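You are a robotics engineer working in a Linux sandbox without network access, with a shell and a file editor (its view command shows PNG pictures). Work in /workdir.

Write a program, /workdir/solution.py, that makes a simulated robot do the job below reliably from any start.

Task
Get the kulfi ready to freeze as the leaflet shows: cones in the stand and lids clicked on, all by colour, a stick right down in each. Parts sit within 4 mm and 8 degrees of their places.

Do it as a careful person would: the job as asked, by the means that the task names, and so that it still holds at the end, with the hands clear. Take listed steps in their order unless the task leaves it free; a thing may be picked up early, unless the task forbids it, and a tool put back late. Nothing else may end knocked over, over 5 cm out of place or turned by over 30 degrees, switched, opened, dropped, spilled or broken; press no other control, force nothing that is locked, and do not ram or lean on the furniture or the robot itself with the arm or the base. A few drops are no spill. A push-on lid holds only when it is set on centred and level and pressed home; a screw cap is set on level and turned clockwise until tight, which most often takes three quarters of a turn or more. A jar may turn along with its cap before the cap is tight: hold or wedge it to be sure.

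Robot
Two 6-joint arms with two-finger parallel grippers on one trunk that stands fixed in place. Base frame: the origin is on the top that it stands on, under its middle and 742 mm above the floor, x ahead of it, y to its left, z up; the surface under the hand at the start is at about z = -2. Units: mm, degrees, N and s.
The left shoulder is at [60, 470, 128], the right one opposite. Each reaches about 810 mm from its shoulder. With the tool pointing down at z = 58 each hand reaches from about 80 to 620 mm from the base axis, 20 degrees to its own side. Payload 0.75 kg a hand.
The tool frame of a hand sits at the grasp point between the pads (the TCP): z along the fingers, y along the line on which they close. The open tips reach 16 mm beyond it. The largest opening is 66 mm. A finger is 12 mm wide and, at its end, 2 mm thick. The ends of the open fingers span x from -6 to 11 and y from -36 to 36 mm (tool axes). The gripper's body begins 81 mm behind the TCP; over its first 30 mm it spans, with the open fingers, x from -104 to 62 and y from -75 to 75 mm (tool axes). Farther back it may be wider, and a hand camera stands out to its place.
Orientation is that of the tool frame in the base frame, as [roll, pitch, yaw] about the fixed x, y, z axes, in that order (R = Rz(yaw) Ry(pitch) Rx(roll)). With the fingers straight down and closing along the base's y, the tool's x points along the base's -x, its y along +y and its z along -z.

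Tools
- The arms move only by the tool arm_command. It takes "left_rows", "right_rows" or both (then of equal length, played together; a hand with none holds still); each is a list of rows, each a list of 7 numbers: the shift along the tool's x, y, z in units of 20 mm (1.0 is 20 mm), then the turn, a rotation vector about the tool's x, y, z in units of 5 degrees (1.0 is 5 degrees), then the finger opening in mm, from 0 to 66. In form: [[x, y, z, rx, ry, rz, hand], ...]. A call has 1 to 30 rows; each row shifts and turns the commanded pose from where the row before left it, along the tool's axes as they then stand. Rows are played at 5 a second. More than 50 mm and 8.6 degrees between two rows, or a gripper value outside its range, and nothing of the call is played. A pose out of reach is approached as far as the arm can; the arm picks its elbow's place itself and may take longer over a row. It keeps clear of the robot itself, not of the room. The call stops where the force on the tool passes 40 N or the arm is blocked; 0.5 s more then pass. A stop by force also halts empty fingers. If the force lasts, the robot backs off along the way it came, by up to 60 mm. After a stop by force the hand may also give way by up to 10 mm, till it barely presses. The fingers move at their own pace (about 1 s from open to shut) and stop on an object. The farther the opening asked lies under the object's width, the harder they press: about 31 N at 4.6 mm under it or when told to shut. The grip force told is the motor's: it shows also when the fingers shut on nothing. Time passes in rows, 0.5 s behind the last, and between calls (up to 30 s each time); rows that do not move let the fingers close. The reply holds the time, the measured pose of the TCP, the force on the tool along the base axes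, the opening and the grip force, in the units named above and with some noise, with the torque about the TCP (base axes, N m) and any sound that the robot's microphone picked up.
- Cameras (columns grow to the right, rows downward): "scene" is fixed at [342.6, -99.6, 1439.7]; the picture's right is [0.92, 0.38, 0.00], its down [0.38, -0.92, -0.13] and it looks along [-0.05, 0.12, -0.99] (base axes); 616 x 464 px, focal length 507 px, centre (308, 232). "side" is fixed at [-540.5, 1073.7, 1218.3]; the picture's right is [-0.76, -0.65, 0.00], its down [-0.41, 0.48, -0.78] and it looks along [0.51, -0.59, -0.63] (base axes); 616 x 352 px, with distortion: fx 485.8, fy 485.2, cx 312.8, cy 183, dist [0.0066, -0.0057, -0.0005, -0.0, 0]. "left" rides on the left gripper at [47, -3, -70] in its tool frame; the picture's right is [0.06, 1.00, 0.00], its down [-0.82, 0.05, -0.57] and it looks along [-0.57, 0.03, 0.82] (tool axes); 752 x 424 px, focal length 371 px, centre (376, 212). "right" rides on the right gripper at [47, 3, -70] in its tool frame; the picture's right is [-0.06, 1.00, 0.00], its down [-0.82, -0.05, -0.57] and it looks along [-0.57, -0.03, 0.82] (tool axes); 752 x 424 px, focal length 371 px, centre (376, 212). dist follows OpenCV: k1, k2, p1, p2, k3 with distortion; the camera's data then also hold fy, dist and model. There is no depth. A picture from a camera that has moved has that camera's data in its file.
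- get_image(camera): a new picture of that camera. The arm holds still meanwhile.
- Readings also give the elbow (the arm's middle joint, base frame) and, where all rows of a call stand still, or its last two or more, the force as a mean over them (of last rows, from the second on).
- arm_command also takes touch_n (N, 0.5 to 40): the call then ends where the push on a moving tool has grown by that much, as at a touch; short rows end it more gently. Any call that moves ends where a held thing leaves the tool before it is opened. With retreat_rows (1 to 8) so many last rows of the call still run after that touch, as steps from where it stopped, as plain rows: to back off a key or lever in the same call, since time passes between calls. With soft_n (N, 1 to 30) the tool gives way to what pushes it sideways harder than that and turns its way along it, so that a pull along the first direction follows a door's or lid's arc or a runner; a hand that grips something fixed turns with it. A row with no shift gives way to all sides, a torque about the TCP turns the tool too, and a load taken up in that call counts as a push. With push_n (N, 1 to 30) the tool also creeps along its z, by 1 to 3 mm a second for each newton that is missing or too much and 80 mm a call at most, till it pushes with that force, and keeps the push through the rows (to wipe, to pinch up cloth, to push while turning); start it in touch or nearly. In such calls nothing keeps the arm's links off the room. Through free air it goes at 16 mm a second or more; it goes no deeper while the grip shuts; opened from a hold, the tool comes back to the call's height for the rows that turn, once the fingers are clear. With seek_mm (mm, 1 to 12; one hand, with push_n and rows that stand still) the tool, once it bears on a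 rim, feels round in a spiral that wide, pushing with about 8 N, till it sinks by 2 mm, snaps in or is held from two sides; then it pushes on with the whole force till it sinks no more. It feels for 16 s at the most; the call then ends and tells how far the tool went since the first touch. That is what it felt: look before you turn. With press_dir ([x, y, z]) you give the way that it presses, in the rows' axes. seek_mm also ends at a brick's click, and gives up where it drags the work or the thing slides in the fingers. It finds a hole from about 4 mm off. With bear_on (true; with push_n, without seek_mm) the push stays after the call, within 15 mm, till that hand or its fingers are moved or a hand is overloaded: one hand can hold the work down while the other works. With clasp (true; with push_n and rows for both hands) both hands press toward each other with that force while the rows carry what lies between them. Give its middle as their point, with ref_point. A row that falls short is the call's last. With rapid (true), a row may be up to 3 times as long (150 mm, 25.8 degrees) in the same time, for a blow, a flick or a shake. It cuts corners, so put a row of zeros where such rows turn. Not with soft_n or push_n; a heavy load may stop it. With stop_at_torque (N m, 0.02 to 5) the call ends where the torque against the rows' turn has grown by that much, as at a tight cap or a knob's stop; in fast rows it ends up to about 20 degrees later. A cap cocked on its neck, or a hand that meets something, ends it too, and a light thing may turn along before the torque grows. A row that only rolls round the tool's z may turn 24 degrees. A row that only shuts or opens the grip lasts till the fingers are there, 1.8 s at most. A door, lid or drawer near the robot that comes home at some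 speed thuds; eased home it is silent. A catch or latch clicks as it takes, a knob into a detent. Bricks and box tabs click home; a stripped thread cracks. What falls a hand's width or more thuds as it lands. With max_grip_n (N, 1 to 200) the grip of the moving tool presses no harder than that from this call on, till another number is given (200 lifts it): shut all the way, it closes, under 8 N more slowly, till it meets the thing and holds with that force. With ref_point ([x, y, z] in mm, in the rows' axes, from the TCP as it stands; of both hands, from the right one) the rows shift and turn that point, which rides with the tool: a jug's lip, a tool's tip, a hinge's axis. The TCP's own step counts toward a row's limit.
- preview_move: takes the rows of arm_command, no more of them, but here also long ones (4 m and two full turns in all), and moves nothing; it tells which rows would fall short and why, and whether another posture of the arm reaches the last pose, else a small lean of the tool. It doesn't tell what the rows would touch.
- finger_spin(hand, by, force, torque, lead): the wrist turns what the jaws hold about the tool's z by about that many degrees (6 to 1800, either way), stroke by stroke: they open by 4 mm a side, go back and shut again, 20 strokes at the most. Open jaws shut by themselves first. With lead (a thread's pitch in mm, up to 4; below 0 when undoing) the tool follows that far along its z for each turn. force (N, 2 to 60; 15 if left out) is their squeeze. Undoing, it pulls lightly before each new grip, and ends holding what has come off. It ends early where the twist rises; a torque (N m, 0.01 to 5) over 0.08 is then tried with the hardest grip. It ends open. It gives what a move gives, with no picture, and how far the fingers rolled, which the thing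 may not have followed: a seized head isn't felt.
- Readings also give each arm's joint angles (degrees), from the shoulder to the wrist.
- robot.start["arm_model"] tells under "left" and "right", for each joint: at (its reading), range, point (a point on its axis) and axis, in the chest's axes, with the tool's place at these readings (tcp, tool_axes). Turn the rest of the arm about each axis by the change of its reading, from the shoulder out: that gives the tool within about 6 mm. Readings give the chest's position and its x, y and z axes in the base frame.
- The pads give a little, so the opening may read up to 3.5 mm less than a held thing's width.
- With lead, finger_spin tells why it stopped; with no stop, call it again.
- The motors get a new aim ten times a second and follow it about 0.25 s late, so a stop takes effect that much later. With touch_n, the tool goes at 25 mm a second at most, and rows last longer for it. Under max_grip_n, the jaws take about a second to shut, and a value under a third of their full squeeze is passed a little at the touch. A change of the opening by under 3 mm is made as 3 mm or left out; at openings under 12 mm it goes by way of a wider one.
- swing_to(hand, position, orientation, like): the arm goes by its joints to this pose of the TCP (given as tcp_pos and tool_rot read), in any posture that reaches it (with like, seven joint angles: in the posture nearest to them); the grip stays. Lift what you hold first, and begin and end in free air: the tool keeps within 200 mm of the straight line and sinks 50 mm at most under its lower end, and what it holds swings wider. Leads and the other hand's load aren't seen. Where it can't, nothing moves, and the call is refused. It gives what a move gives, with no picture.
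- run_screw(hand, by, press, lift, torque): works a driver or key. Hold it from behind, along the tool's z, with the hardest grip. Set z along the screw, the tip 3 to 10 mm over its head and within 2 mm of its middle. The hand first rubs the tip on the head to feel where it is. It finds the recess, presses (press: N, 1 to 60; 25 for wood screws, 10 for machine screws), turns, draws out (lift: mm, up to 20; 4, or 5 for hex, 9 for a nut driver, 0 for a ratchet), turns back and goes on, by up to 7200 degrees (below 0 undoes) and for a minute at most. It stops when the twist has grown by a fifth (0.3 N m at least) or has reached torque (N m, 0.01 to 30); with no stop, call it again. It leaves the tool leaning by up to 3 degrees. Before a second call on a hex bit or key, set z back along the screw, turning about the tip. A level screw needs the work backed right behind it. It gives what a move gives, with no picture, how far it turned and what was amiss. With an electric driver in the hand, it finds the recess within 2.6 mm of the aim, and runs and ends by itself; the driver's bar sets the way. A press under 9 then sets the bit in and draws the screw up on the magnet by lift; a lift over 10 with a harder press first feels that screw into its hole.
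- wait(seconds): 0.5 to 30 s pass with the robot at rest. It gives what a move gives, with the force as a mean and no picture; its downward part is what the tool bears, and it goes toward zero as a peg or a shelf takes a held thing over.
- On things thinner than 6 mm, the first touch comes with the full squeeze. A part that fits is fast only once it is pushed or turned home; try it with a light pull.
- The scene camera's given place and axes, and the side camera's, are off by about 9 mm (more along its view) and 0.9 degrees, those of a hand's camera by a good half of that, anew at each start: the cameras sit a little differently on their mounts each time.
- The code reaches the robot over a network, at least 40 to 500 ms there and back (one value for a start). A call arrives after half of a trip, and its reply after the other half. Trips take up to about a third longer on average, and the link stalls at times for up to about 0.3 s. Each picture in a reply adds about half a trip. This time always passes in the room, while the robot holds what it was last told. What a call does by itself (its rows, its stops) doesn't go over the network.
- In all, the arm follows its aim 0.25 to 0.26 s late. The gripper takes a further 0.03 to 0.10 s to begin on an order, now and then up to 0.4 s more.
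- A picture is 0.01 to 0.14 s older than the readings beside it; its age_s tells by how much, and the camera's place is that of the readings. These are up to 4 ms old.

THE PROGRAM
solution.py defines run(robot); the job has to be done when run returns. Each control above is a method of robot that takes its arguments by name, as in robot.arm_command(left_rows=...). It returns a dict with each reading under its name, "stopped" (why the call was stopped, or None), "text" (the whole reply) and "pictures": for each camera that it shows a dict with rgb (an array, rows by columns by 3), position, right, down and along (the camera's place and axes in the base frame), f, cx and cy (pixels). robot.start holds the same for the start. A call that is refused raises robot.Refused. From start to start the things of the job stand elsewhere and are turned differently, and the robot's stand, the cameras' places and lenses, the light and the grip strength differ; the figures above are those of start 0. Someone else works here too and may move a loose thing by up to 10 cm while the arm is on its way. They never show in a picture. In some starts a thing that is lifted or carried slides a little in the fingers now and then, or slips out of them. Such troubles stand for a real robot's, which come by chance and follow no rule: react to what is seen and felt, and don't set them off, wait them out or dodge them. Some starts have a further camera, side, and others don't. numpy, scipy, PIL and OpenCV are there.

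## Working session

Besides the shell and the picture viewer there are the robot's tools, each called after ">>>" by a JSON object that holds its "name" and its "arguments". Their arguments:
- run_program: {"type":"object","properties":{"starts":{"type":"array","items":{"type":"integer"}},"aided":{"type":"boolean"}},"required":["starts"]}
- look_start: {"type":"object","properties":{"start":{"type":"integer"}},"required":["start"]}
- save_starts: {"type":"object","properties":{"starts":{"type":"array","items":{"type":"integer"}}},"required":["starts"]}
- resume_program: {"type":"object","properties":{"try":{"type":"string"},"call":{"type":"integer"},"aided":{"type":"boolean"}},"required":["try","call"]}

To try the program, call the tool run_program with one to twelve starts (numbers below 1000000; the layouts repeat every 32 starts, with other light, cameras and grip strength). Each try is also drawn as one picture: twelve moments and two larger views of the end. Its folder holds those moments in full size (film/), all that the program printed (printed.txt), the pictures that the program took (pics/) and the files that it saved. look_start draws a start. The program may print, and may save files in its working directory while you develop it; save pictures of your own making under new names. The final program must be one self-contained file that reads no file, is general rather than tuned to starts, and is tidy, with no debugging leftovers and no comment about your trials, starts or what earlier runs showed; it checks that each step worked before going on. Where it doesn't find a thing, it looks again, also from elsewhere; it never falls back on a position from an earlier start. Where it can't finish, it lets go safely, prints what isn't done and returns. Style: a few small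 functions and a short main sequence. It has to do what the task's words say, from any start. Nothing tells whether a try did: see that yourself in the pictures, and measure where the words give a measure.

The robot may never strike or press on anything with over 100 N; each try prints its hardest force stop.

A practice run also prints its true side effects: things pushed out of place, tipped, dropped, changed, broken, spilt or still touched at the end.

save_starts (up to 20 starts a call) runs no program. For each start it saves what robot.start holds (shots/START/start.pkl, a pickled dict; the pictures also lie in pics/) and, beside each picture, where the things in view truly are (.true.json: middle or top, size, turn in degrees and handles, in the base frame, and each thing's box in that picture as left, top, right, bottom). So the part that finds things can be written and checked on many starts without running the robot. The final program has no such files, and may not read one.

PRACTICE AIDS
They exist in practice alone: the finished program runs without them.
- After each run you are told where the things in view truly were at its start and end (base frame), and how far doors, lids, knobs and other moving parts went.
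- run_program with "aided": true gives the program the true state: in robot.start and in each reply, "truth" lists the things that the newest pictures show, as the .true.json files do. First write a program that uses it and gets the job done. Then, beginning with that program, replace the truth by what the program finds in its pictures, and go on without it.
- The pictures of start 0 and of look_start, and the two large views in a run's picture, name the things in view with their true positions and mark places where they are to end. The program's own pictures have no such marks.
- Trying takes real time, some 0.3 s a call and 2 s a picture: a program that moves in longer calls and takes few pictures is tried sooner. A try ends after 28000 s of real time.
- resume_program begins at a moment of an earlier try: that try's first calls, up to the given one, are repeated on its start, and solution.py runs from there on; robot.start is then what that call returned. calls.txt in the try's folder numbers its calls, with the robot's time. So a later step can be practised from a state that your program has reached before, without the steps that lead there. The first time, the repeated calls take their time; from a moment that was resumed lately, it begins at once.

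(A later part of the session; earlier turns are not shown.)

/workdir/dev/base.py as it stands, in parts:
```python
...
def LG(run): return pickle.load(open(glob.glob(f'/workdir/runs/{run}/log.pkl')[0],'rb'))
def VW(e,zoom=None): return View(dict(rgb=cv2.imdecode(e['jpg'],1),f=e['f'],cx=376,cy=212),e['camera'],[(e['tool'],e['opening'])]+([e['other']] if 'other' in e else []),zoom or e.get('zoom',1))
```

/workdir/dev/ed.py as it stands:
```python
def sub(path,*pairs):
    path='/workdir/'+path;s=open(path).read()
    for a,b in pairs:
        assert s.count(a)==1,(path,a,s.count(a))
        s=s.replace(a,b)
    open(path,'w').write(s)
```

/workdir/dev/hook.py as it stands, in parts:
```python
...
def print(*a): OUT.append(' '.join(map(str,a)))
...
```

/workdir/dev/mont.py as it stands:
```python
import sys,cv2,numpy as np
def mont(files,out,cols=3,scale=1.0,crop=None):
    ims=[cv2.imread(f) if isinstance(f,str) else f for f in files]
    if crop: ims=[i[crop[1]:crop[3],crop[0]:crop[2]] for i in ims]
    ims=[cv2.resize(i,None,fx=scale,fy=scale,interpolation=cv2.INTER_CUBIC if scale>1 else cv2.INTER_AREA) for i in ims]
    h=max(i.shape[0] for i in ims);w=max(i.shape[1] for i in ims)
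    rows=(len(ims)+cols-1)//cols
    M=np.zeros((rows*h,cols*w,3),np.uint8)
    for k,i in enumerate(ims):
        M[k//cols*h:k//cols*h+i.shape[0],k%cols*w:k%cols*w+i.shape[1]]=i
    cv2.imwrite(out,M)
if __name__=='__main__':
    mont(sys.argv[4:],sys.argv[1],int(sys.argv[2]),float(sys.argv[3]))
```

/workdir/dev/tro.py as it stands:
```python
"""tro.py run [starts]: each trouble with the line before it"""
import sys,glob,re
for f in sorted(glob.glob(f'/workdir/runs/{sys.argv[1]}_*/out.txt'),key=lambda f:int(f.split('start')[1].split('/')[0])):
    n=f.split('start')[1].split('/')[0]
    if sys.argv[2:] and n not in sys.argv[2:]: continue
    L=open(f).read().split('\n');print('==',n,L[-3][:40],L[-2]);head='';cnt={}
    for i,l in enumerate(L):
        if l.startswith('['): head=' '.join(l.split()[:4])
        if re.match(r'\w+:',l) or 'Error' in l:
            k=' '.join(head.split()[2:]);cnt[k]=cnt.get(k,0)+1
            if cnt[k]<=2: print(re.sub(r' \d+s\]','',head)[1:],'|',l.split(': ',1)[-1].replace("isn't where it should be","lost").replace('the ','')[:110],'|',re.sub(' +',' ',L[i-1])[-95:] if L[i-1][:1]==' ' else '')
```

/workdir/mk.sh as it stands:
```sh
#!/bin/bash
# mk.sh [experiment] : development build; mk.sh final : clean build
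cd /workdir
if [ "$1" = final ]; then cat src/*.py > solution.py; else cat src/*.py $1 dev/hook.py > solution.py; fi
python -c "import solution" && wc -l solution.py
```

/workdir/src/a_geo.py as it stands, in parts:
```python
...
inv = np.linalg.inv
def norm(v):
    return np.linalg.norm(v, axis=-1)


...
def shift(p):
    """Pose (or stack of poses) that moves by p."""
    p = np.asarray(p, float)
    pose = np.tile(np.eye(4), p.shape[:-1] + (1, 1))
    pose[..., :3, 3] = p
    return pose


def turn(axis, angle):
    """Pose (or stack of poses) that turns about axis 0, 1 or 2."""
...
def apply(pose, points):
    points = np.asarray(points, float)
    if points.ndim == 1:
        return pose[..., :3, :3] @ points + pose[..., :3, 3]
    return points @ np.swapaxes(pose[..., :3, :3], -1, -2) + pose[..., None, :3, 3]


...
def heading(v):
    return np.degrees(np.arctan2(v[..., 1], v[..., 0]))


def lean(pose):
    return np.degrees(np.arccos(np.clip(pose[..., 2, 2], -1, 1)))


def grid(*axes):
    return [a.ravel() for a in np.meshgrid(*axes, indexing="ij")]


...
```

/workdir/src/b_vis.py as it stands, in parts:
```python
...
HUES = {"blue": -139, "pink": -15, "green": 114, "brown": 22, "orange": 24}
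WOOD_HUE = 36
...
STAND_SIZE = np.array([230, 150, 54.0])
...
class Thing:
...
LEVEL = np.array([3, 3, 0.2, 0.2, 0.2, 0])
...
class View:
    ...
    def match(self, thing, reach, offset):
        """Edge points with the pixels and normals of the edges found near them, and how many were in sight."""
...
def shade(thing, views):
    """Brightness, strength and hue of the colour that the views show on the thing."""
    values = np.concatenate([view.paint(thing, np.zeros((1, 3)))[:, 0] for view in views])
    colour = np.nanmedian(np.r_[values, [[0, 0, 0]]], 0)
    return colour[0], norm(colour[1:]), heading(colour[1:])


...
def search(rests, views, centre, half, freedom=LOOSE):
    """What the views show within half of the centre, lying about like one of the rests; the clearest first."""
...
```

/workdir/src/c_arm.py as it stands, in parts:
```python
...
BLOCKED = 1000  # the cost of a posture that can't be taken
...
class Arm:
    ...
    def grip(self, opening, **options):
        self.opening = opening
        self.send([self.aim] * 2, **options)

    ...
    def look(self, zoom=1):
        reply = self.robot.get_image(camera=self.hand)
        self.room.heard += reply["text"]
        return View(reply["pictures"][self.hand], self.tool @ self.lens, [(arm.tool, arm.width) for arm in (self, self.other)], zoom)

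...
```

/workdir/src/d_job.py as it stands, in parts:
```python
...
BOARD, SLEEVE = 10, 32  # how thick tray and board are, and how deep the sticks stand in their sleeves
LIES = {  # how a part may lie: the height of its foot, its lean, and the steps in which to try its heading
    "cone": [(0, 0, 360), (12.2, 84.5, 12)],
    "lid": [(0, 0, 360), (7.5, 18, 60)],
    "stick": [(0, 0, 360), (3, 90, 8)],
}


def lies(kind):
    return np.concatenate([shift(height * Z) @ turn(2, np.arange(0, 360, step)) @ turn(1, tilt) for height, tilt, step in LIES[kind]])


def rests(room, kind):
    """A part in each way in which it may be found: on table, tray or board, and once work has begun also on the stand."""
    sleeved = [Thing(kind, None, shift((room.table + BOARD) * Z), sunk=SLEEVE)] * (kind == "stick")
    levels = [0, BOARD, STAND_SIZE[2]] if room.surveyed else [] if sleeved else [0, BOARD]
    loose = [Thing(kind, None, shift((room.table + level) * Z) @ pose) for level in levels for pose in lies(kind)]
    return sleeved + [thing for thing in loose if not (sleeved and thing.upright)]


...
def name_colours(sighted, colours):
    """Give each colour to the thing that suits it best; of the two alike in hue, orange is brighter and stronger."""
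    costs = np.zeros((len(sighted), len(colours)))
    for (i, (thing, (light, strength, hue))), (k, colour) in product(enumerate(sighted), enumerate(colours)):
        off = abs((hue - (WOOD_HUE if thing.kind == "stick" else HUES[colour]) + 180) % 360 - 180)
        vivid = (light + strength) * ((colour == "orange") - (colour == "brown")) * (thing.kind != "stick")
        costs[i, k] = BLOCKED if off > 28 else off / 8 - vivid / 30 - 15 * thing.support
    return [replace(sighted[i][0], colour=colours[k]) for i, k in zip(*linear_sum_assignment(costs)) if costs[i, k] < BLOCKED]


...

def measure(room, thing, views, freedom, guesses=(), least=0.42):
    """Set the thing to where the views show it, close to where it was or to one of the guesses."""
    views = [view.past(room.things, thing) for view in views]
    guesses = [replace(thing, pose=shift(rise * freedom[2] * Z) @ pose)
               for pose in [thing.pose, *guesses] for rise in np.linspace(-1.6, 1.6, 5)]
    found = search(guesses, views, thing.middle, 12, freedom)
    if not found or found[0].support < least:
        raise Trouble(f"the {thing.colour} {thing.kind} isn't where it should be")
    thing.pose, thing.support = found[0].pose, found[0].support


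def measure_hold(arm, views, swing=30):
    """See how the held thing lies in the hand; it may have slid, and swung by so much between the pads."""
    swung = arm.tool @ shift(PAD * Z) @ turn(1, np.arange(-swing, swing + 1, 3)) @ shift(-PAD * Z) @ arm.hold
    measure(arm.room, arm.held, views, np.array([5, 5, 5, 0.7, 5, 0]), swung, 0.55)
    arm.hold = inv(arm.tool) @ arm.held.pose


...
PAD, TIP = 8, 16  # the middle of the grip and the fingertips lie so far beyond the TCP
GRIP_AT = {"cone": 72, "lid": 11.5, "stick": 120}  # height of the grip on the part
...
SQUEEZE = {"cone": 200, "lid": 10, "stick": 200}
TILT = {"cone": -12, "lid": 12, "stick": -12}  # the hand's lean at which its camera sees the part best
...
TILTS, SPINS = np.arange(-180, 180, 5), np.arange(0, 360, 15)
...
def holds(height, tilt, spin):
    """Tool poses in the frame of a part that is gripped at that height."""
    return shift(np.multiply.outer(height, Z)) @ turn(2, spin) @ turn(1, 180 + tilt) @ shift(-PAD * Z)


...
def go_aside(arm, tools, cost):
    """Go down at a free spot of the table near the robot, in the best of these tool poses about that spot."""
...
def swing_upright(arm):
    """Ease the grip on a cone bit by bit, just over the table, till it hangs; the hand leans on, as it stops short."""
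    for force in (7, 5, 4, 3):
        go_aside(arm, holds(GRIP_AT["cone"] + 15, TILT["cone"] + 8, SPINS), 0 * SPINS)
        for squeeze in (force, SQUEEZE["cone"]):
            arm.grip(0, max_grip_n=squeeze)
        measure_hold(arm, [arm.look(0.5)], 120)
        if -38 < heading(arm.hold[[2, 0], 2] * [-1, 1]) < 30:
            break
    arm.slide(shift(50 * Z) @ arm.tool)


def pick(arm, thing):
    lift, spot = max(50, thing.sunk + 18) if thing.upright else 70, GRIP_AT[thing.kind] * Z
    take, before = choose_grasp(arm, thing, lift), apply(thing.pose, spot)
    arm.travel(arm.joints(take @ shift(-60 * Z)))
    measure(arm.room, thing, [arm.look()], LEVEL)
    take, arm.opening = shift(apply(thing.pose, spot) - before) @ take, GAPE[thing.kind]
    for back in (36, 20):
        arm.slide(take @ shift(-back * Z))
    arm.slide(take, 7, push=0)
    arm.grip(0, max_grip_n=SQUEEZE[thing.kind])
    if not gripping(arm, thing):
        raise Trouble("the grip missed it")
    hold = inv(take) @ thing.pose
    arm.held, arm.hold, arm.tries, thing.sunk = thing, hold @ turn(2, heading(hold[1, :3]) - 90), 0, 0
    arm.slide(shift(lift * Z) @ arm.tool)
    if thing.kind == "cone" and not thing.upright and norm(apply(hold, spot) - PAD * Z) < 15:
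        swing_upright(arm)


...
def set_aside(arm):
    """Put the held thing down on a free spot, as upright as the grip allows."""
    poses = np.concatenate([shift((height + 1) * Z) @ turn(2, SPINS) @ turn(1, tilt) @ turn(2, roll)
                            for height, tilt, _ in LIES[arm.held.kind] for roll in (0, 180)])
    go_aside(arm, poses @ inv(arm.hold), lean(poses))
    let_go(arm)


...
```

View /tmp/m1.png

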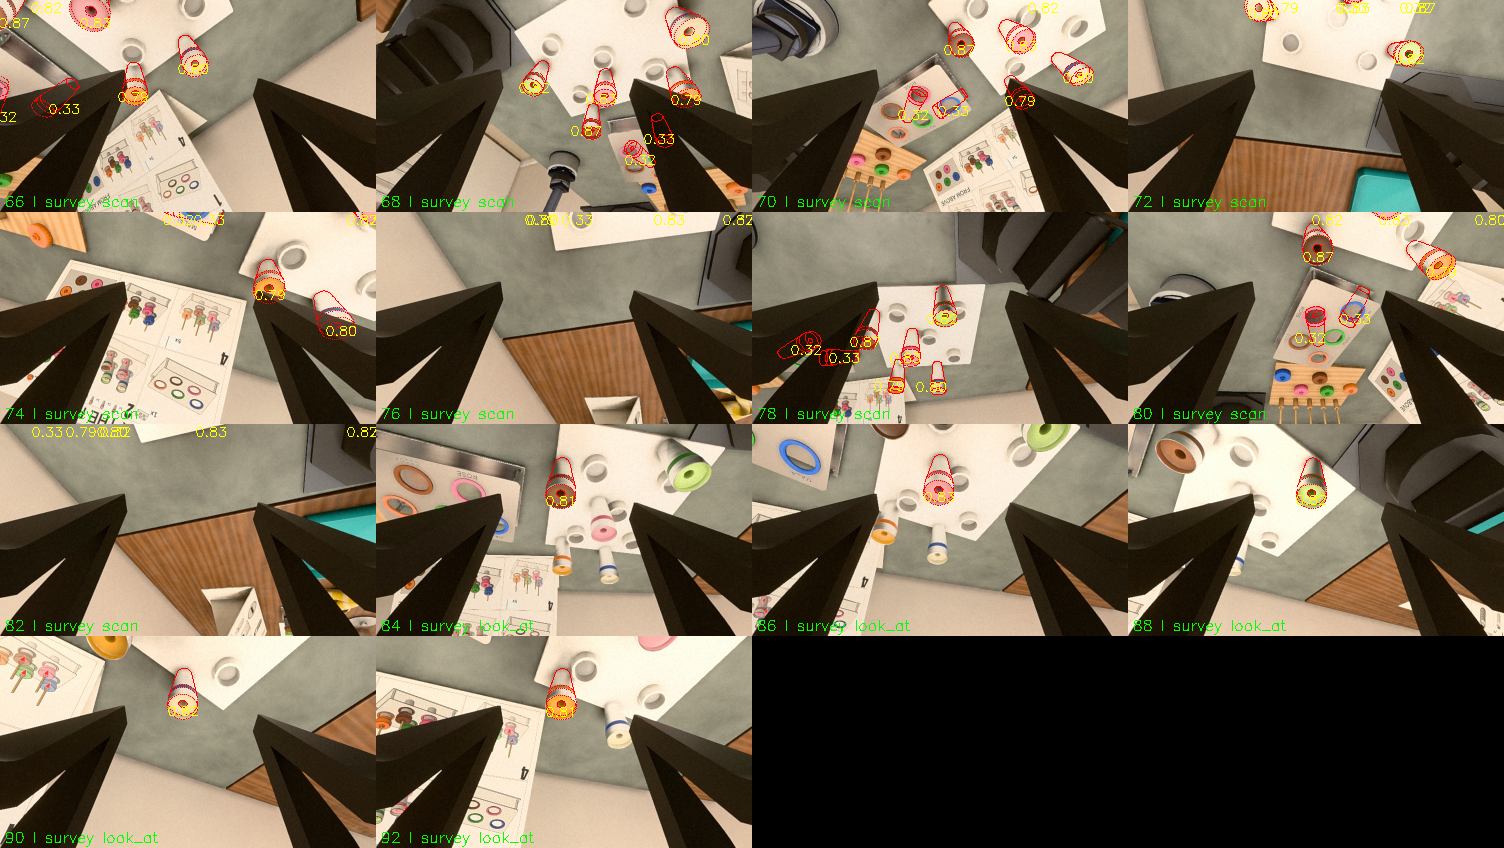

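View /tmp/m.png

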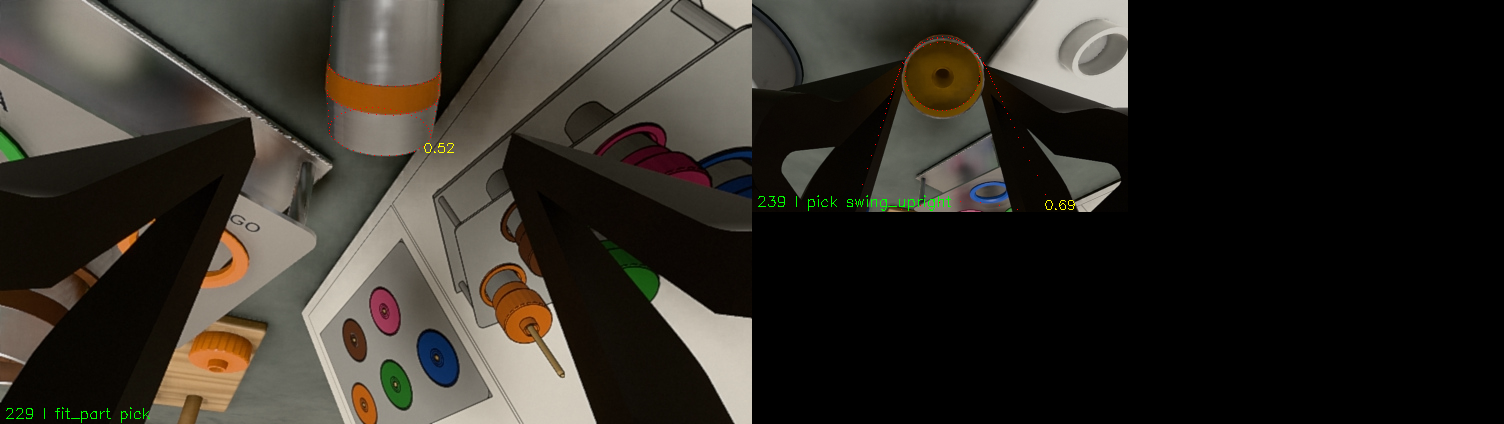

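```bash
cd /workdir && grep -B7 -m1 caught runs/016_start19/out.txt | cut -c1-150; grep -B5 -m1 caught runs/016_start2/out.txt | cut -c1-150; cat > dev/stats.py <<'E'
import glob,re,sys,numpy as np
from collections import defaultdict,Counter
np.set_printoptions(precision=2,suppress=True,linewidth=200)
D=defaultdict(list);P=[];S=[]
for f in sorted(glob.glob(f'/workdir/runs/{sys.argv[1]}_*/out.txt')):
    L=open(f).read().split('\n');post=False
    for i,l in enumerate(L):
        if l.startswith('['): post=False;k=l.split()[2];ly=k=='cone' and int(l.split()[4])>45
        if l.startswith('   E'): post=True
        m=re.match(r'   M (\w+) (\w+) (\[.*?\]) ([\d.]+) \[(.*?)\] z ([-\d.]+) .*?(?:/|lean )([\d.]+)',l)
        if m and float(m[4])>0: D[(m[1],m[2]+'L'*ly*(m[2]=='cone')*(not post),post)].append((float(m[4]),float(m[6]),float(m[7]),np.linalg.norm(np.array(m[5].split(),float))))
        if l.startswith('   P'):
            m=re.search(r'F?(\d+):([\d.]+),([-\d.]+)\*',l);P.append((int(m[1]),float(m[2])) if m else (99,0))
for k,v in D.items():
    v=np.array(v);print(*k,len(v),'sup',np.percentile(v[:,0],[0,5,50]),'z',np.percentile(v[:,1],[0,50,100]),'lean',np.percentile(v[:,2],[50,95,100]),'move',np.percentile(v[:,3],[50,100]))
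print(sorted(Counter(p[0] for p in P).items()),np.percentile([p[1] for p in P],[50,90,100]))
E
python dev/stats.py 016; cd dev; python - <<'E'
from base import *
L,F=LG('016_start16')
for n in (84,86,88,90,92):
    f=max([f for f in F if f[0]==[n]],key=lambda f:f[4]);print(np.round(shade(Thing(*f[1:5]),[VW(L[n-1])])),end=' ')
E
```

```text
   M locate cone [158, 160] 0.79 [ 0.2 -1.1  0.9] z -44.6 d[-5.9  0.6  2. ] tilt 84/83.8 bl
   M pick cone [162] 0.58 [-1.3  0.1  0.2] z -44.2 d[-4.4  0.3  1.7] tilt 84/83.9 bl miss[-0.3  0.4 -0.2]
   M measure_hold cone [172] 0.84 [-0.4  0.2 -0.2] z -28.4 d[-1.5 -2.1  2. ] tilt 32/31.2 bl
   M line_up ring [175, 177] 0.93 [ 0.5 -0.4 -0. ] z -0.0 lean 0.2
   M measure_hold cone [179] 0.8 [-0.1  0.3  0.2] z 24.1 d[0.3 0.9 0.4] tilt 0/0.8 bl
   E [-65.  51.  31.   1.  64.   5.] hold [ 1.2 -0.2  6.6] [-35.7   2.3] 39.4
     20:1.2,19.6 12:0.8,12.5 6:0.5,3.5 3:0.1,3.5 -10:1.5,-10.5 -25:2.0,-18.6
fit_part: it is caught on its way in
   M pick lid [340] 0.83 [0.1 0.3 0.2] z -52.8 d[ 0.6 -2.3 -1.2] tilt 0/0.3 bl miss[-0.2  0.3  0.8]
   M line_up cone [347, 349] 0.78 [-0.9 -0.3 -0.6] z -46.4 d[-0.7  0.1 -1.1] tilt 0/0.3 bl
   M measure_hold lid [351] 0.8 [ 0.1 -0.1 -1.8] z 62.9 d[-1.1  0.2  1.1] tilt 0/0.3 bl
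   E [  62.   35.   59.  -10.   67. -146.] hold [-0.8  0.1  9.7] [24.7 -0.4] 45.0
     20:0.2,21.7 12:1.2,13.1 6:1.1,6.2 3:0.7,1.8 2:0.4,1.0 -6:0.8,-6.6 -12:2.0,-6.9
fit_part: it is caught on its way in
locate coneL False 14 sup [0.6  0.64 0.74] z [-56.4  -44.55 -41.1 ] lean [83.65 84.07 84.2 ] move [2.38 9.74]
pick coneL False 11 sup [0.43 0.47 0.55] z [-46.9 -43.7 -40.7] lean [83.7  84.15 84.2 ] move [1.32 2.24]
measure_hold coneL False 28 sup [0.59 0.6  0.78] z [-44.3   6.7 108.4] lean [ 28.65 164.04 165.3 ] move [1.88 9.54]
locate cone False 49 sup [0.72 0.75 0.81] z [-58.2 -44.8 -42.9] lean [0.3  0.56 0.7 ] move [1.14 3.47]
pick cone False 49 sup [0.61 0.68 0.76] z [-57.3 -44.9 -43.4] lean [0.4 0.7 0.8] move [0.65 2.13]
line_up ring False 57 sup [0.76 0.83 0.89] z [-0.4 -0.2  0.4] lean [0.1  0.22 0.4 ] move [0.51 2.65]
measure_hold cone False 50 sup [0.73 0.79 0.88] z [20.1  24.15 27.4 ] lean [0.75 2.6  4.3 ] move [1.1  4.31]
locate cone True 56 sup [0.72 0.78 0.87] z [-49.3 -47.5 -45.8] lean [0.6  1.32 1.9 ] move [1.39 5.33]
locate lid False 58 sup [0.78 0.8  0.84] z [-54.6  -43.15 -41.6 ] lean [ 0.6  16.08 19.2 ] move [0.78 3.62]
pick lid False 55 sup [0.75 0.76 0.82] z [-54.  -43.  -41.3] lean [ 0.4 16.4 19.2] move [0.54 1.24]
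line_up cone False 55 sup [0.6  0.64 0.76] z [-48.6 -47.3 -46.3] lean [0.5 1.3 1.8] move [0.75 1.81]
measure_hold lid False 55 sup [0.67 0.73 0.81] z [56.4 61.5 65.7] lean [0.8  2.53 5.2 ] move [2.01 4.51]
locate lid True 54 sup [0.71 0.76 0.81] z [26.  27.1 28. ] lean [0.6  1.13 1.3 ] move [2.27 6.74]
locate stick False 54 sup [0.72 0.78 0.84] z [-45.2  -43.45 -41.8 ] lean [0.3  0.53 0.9 ] move [ 1.31 10.55]
pick stick False 54 sup [0.58 0.67 0.8 ] z [-45.1 -43.6 -42.1] lean [0.3 0.6 0.7] move [0.63 7.03]
line_up lid False 55 sup [0.74 0.76 0.82] z [25.1 25.9 26.9] lean [0.4  0.73 1.  ] move [1.37 2.24]
measure_hold stick False 55 sup [0.86 0.87 0.91] z [69.  74.3 76.7] lean [0.4 1.3 1.8] move [1.79 7.39]
locate stick True 54 sup [0.78 0.8  0.85] z [-44.  -42.8 -42.2] lean [0.3 0.6 0.6] move [1.9  4.09]
[(12, 23), (20, 25), (28, 6)] [0.7  1.37 2.8 ]
[40. 46. 27.] [98. 76. -1.] [45. 45. 90.] [  68.   32. -130.] [ 81. 124.  23.] 
```

```bash
cd /workdir && python - <<'E'
import glob,re,numpy as np
for f in sorted(glob.glob('/workdir/runs/016_*/out.txt')):
    L=open(f).read().split('\n')
    for i,l in enumerate(L):
        m=re.match(r'   M (\w+) stick (\[.*?\]) ([\d.]+) \[(.*?)\]',l)
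        if m and np.linalg.norm(np.array(m[4].split(),float))>4.2: print(f[18:-8],l[:130],'|',[x[x.find('hold'):] for x in L[i:i+5] if x.startswith('   E')])
E
grep -h -A3 "M pick cone.*tilt 8[0-9]" runs/016_*/out.txt | grep "measure_hold\|pick" | sed 's/.*M pick.*/|/; s/.*tilt//' | tr '\n' ' '; grep -h "^   E" runs/016_*/out.txt | awk '{print $NF}' | sort -n | uniq -c | awk '{printf "%s×%s ",$2,$1}'
```

```text
start10    M pick stick [620] 0.71 [-6.3  3.1  0.3] z -42.9 d[ 7.  -4.8 -1.6] tilt 0/0.4 ku miss[-0.   0.1  0.5] | ['hold [ 7.3 -0.2  7.1] [-9.8 -0.3] 4.6']
start10    M measure_hold stick [628, 630] 0.9 [-3.5 -6.5 -0.3] z 74.3 d[-0.1 -0.8  0.2] tilt 0/0.3 ku | ['hold [ 7.3 -0.2  7.1] [-9.8 -0.3] 4.6']
start14    M locate stick [714, 716] 0.87 [-9.  -5.5  0. ] z -43.7 d[-1.4  0.   0.2] tilt 0/0.3 ku | ['hold [-0.1 -0.3  6.1] [-10.2  -0.2] 4.8']
start8    M locate stick [776, 778] 0.89 [ 3.8  1.1 -5.5] z -43.2 d[-3.3 -2.2 -0.3] tilt 0/0.1 ku | ['hold [-0.1  0.2  6.9] [-8.9  0.1] 5.0']
|  17/17.7 or |  25/24.5 gr  0/0.5 gr |  71/69.2 or  68/68.8 or  26/26.1 or |  12/165.3 or  12/159.7 or  12/165.3 or |  32/31.2 bl  0/0.8 bl |  90/87.8 or  4/2.8 or |  75/72.6 bl  5/4.4 bl |  18/17.7 or  1/0.2 or |  52/52.8 br  33/33.3 br | 4.4×7 4.5×5 4.6×6 4.7×1 4.8×21 5.0×12 5.1×2 36.6×1 37.1×1 38.1×2 38.2×3 38.3×1 38.4×5 38.5×1 38.6×4 38.7×1 38.8×3 38.9×2 39.0×1 39.1×1 39.2×4 39.3×1 39.4×7 39.5×1 39.6×1 39.8×2 39.9×4 40.0×5 40.1×3 40.2×1 40.3×2 44.9×1 45.0×3 45.1×4 45.2×4 45.3×5 45.4×4 45.5×2 45.6×3 45.8×4 45.9×7 46.0×1 46.2×4 46.3×1 46.4×4 46.5×2 46.6×2 46.8×3 47.0×1 
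```

```bash
cd /workdir/dev && python - <<'E'
from ed import sub
sub('src/d_job.py',
('''LIES = {  # how a part may lie: the height of its foot, its lean, and the steps in which to try its heading
    "cone": [(0, 0, 360), (12.2, 84.5, 12)],
    "lid": [(0, 0, 360), (7.5, 18, 60)],
    "stick": [(0, 0, 360), (3, 90, 8)],
}


def lies(kind):
    return np.concatenate([shift(height * Z) @ turn(2, np.arange(0, 360, step)) @ turn(1, tilt) for height, tilt, step in LIES[kind]])


def rests(room, kind):
    """A part in each way in which it may be found: on table, tray or board, and once work has begun also on the stand."""
    sleeved = [Thing(kind, None, shift((room.table + BOARD) * Z), sunk=SLEEVE)] * (kind == "stick")
    levels = [0, BOARD, STAND_SIZE[2]] if room.surveyed else [] if sleeved else [0, BOARD]
    loose = [Thing(kind, None, shift((room.table + level) * Z) @ pose) for level in levels for pose in lies(kind)]
    return sleeved + [thing for thing in loose if not (sleeved and thing.upright)]
''','''LIES = {  # the leans at which a loose part may lie, each with the step in which to try its heading
    "cone": {0: 360, 84: 12},
    "lid": {0: 360, 18: 60},
    "stick": {90: 8},
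}


def resting(kind, tilt, spin):
    """Poses of a part that touches a level top at the origin."""
    poses = turn(2, spin) @ turn(1, tilt)
    poses[:, 2, 3] = -apply(poses, Thing(kind, None, np.eye(4)).surface)[..., 2].min(1)
    return poses


def rests(room, kind):
    """A part in each way in which it may be found: on table, tray or board, and after a fall also on the stand."""
    sleeved = [Thing(kind, None, shift((room.table + BOARD) * Z), sunk=SLEEVE)] if kind == "stick" else []
    levels = [0, BOARD, STAND_SIZE[2]] if room.surveyed else [] if sleeved else [0, BOARD]
    return sleeved + [Thing(kind, None, shift((room.table + level) * Z) @ pose) for level in levels
                      for tilt, step in LIES[kind].items() for pose in resting(kind, tilt, np.arange(0, 360, step))]
'''),
('''        off = abs((hue - (WOOD_HUE if thing.kind == "stick" else HUES[colour]) + 180) % 360 - 180)
        vivid = (light + strength) * ((colour == "orange") - (colour == "brown")) * (thing.kind != "stick")
        costs[i, k] = BLOCKED if off > 28 else off / 8 - vivid / 30 - 15 * thing.support
''','''        off = {name: abs((hue - (WOOD_HUE if thing.kind == "stick" else HUES[name]) + 180) % 360 - 180) for name in HUES}
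        vivid = (light + strength) * ((colour == "orange") - (colour == "brown")) * (thing.kind != "stick")
        suits = off[colour] < min(60, min(off.values()) + 15)
        costs[i, k] = off[colour] / 4 - vivid / 30 - 15 * thing.support if suits else BLOCKED
'''),
('''def measure(room, thing, views, freedom, guesses=(), least=0.42):
    """Set the thing to where the views show it, close to where it was or to one of the guesses."""''',
'''def measure(room, thing, views, freedom, guesses=(), reach=12, least=0.42):
    """Set the thing to where the views show it, within reach of where it was or of one of the guesses."""'''),
('search(guesses, views, thing.middle, 12, freedom)','search(guesses, views, thing.middle, reach, freedom)'),
('''def measure_hold(arm, views, swing=30):
    """See how the held thing lies in the hand; it may have slid, and swung by so much between the pads."""
    swung = arm.tool @ shift(PAD * Z) @ turn(1, np.arange(-swing, swing + 1, 3)) @ shift(-PAD * Z) @ arm.hold
    measure(arm.room, arm.held, views, np.array([5, 5, 5, 0.7, 5, 0]), swung, 0.55)
''','''def measure_hold(arm, views):
    """See how the held thing lies in the hand; it may have slid, and swung between the pads."""
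    swung = arm.tool @ shift(PAD * Z) @ turn(1, np.arange(0, 360, 3)) @ shift(-PAD * Z) @ arm.hold
    swung = swung[lean(swung) < max(lean(arm.held.pose), 30)]
    measure(arm.room, arm.held, views, np.array([5, 5, 5, 0.7, 5, 0]), swung, least=0.55)
'''),
('''    for force in (7, 5, 4, 3):
        go_aside(arm, holds(GRIP_AT["cone"] + 15, TILT["cone"] + 8, SPINS), 0 * SPINS)
        for squeeze in (force, SQUEEZE["cone"]):
            arm.grip(0, max_grip_n=squeeze)
        measure_hold(arm, [arm.look(0.5)], 120)
        if -38 < heading(arm.hold[[2, 0], 2] * [-1, 1]) < 30:
            break
''','''    wanted = -20
    for force in (7, 5, 4, 3):
        short = wanted - heading(arm.hold[[2, 0], 2] * [-1, 1])
        if abs(short) > 17:
            go_aside(arm, holds(GRIP_AT["cone"] + 15, wanted + np.sign(short) * (32 - 3 * force), SPINS), 0 * SPINS)
            for squeeze in (force, SQUEEZE["cone"]):
                arm.grip(0, max_grip_n=squeeze)
            measure_hold(arm, [arm.look(0.5)])
'''),
('[arm.look()], LEVEL)','[arm.look()], LEVEL, reach=3, least=0.33)'),
('''    """Put the held thing down on a free spot, as upright as the grip allows."""
    poses = np.concatenate([shift((height + 1) * Z) @ turn(2, SPINS) @ turn(1, tilt) @ turn(2, roll)
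                            for height, tilt, _ in LIES[arm.held.kind] for roll in (0, 180)])
    go_aside(arm, poses @ inv(arm.hold), lean(poses))
''','''    """Put the held thing down on a free spot, as steady and upright as the grip allows."""
    tilt, spin = grid(np.arange(-180, 180, 6), SPINS[::2])
    unsteady = np.abs(np.abs(tilt)[:, None] - [*LIES[arm.held.kind]]).min(1)
    go_aside(arm, resting(arm.held.kind, tilt, spin) @ inv(arm.hold), np.abs(tilt) + 5 * unsteady)
'''))
E
cd ..; ./mk.sh dev/x5.py && export OMP_NUM_THREADS=1 && (timeout 570 python dev/mock.py 8 & timeout 570 python dev/mock.py 17; wait); python dev/tro.py mock 8 17
```

```text
1206 solution.py
The kulfi is ready to freeze.
[738 1541s] cpu 138 real 139
The kulfi is ready to freeze.
[750 1629s] cpu 142 real 143
== 8 The kulfi is ready to freeze. [750 1629s] cpu 142 real 143
232 cone green | it isn't in its place yet |  M locate cone [250, 252] 0.87 [-0.1 -0.3 0.3] z -40.8 d[-0.6 0.4 0.4] tilt 84/84.1 gr
670 stick brown | it has shifted in hand |  M measure_hold stick [684, 686] 0.87 [ 0.3 -0. 0. ] z 73.0 d[-0.1 0. -0.5] tilt 0/0.2 ku
== 17 The kulfi is ready to freeze. [738 1541s] cpu 138 real 139
220 cone orange | it isn't in its place yet |  M locate cone [259, 261] 0.84 [0.5 0.3 0.3] z -53.9 d[ 0.4 -0.2 0.4] tilt 0/0.1 or
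626 stick orange | it has shifted in hand |  M measure_hold stick [641, 643] 0.93 [-0.1 0.5 0.2] z 72.5 d[ 0.2 -0.5 0. ] tilt 0/0.1 ku
```

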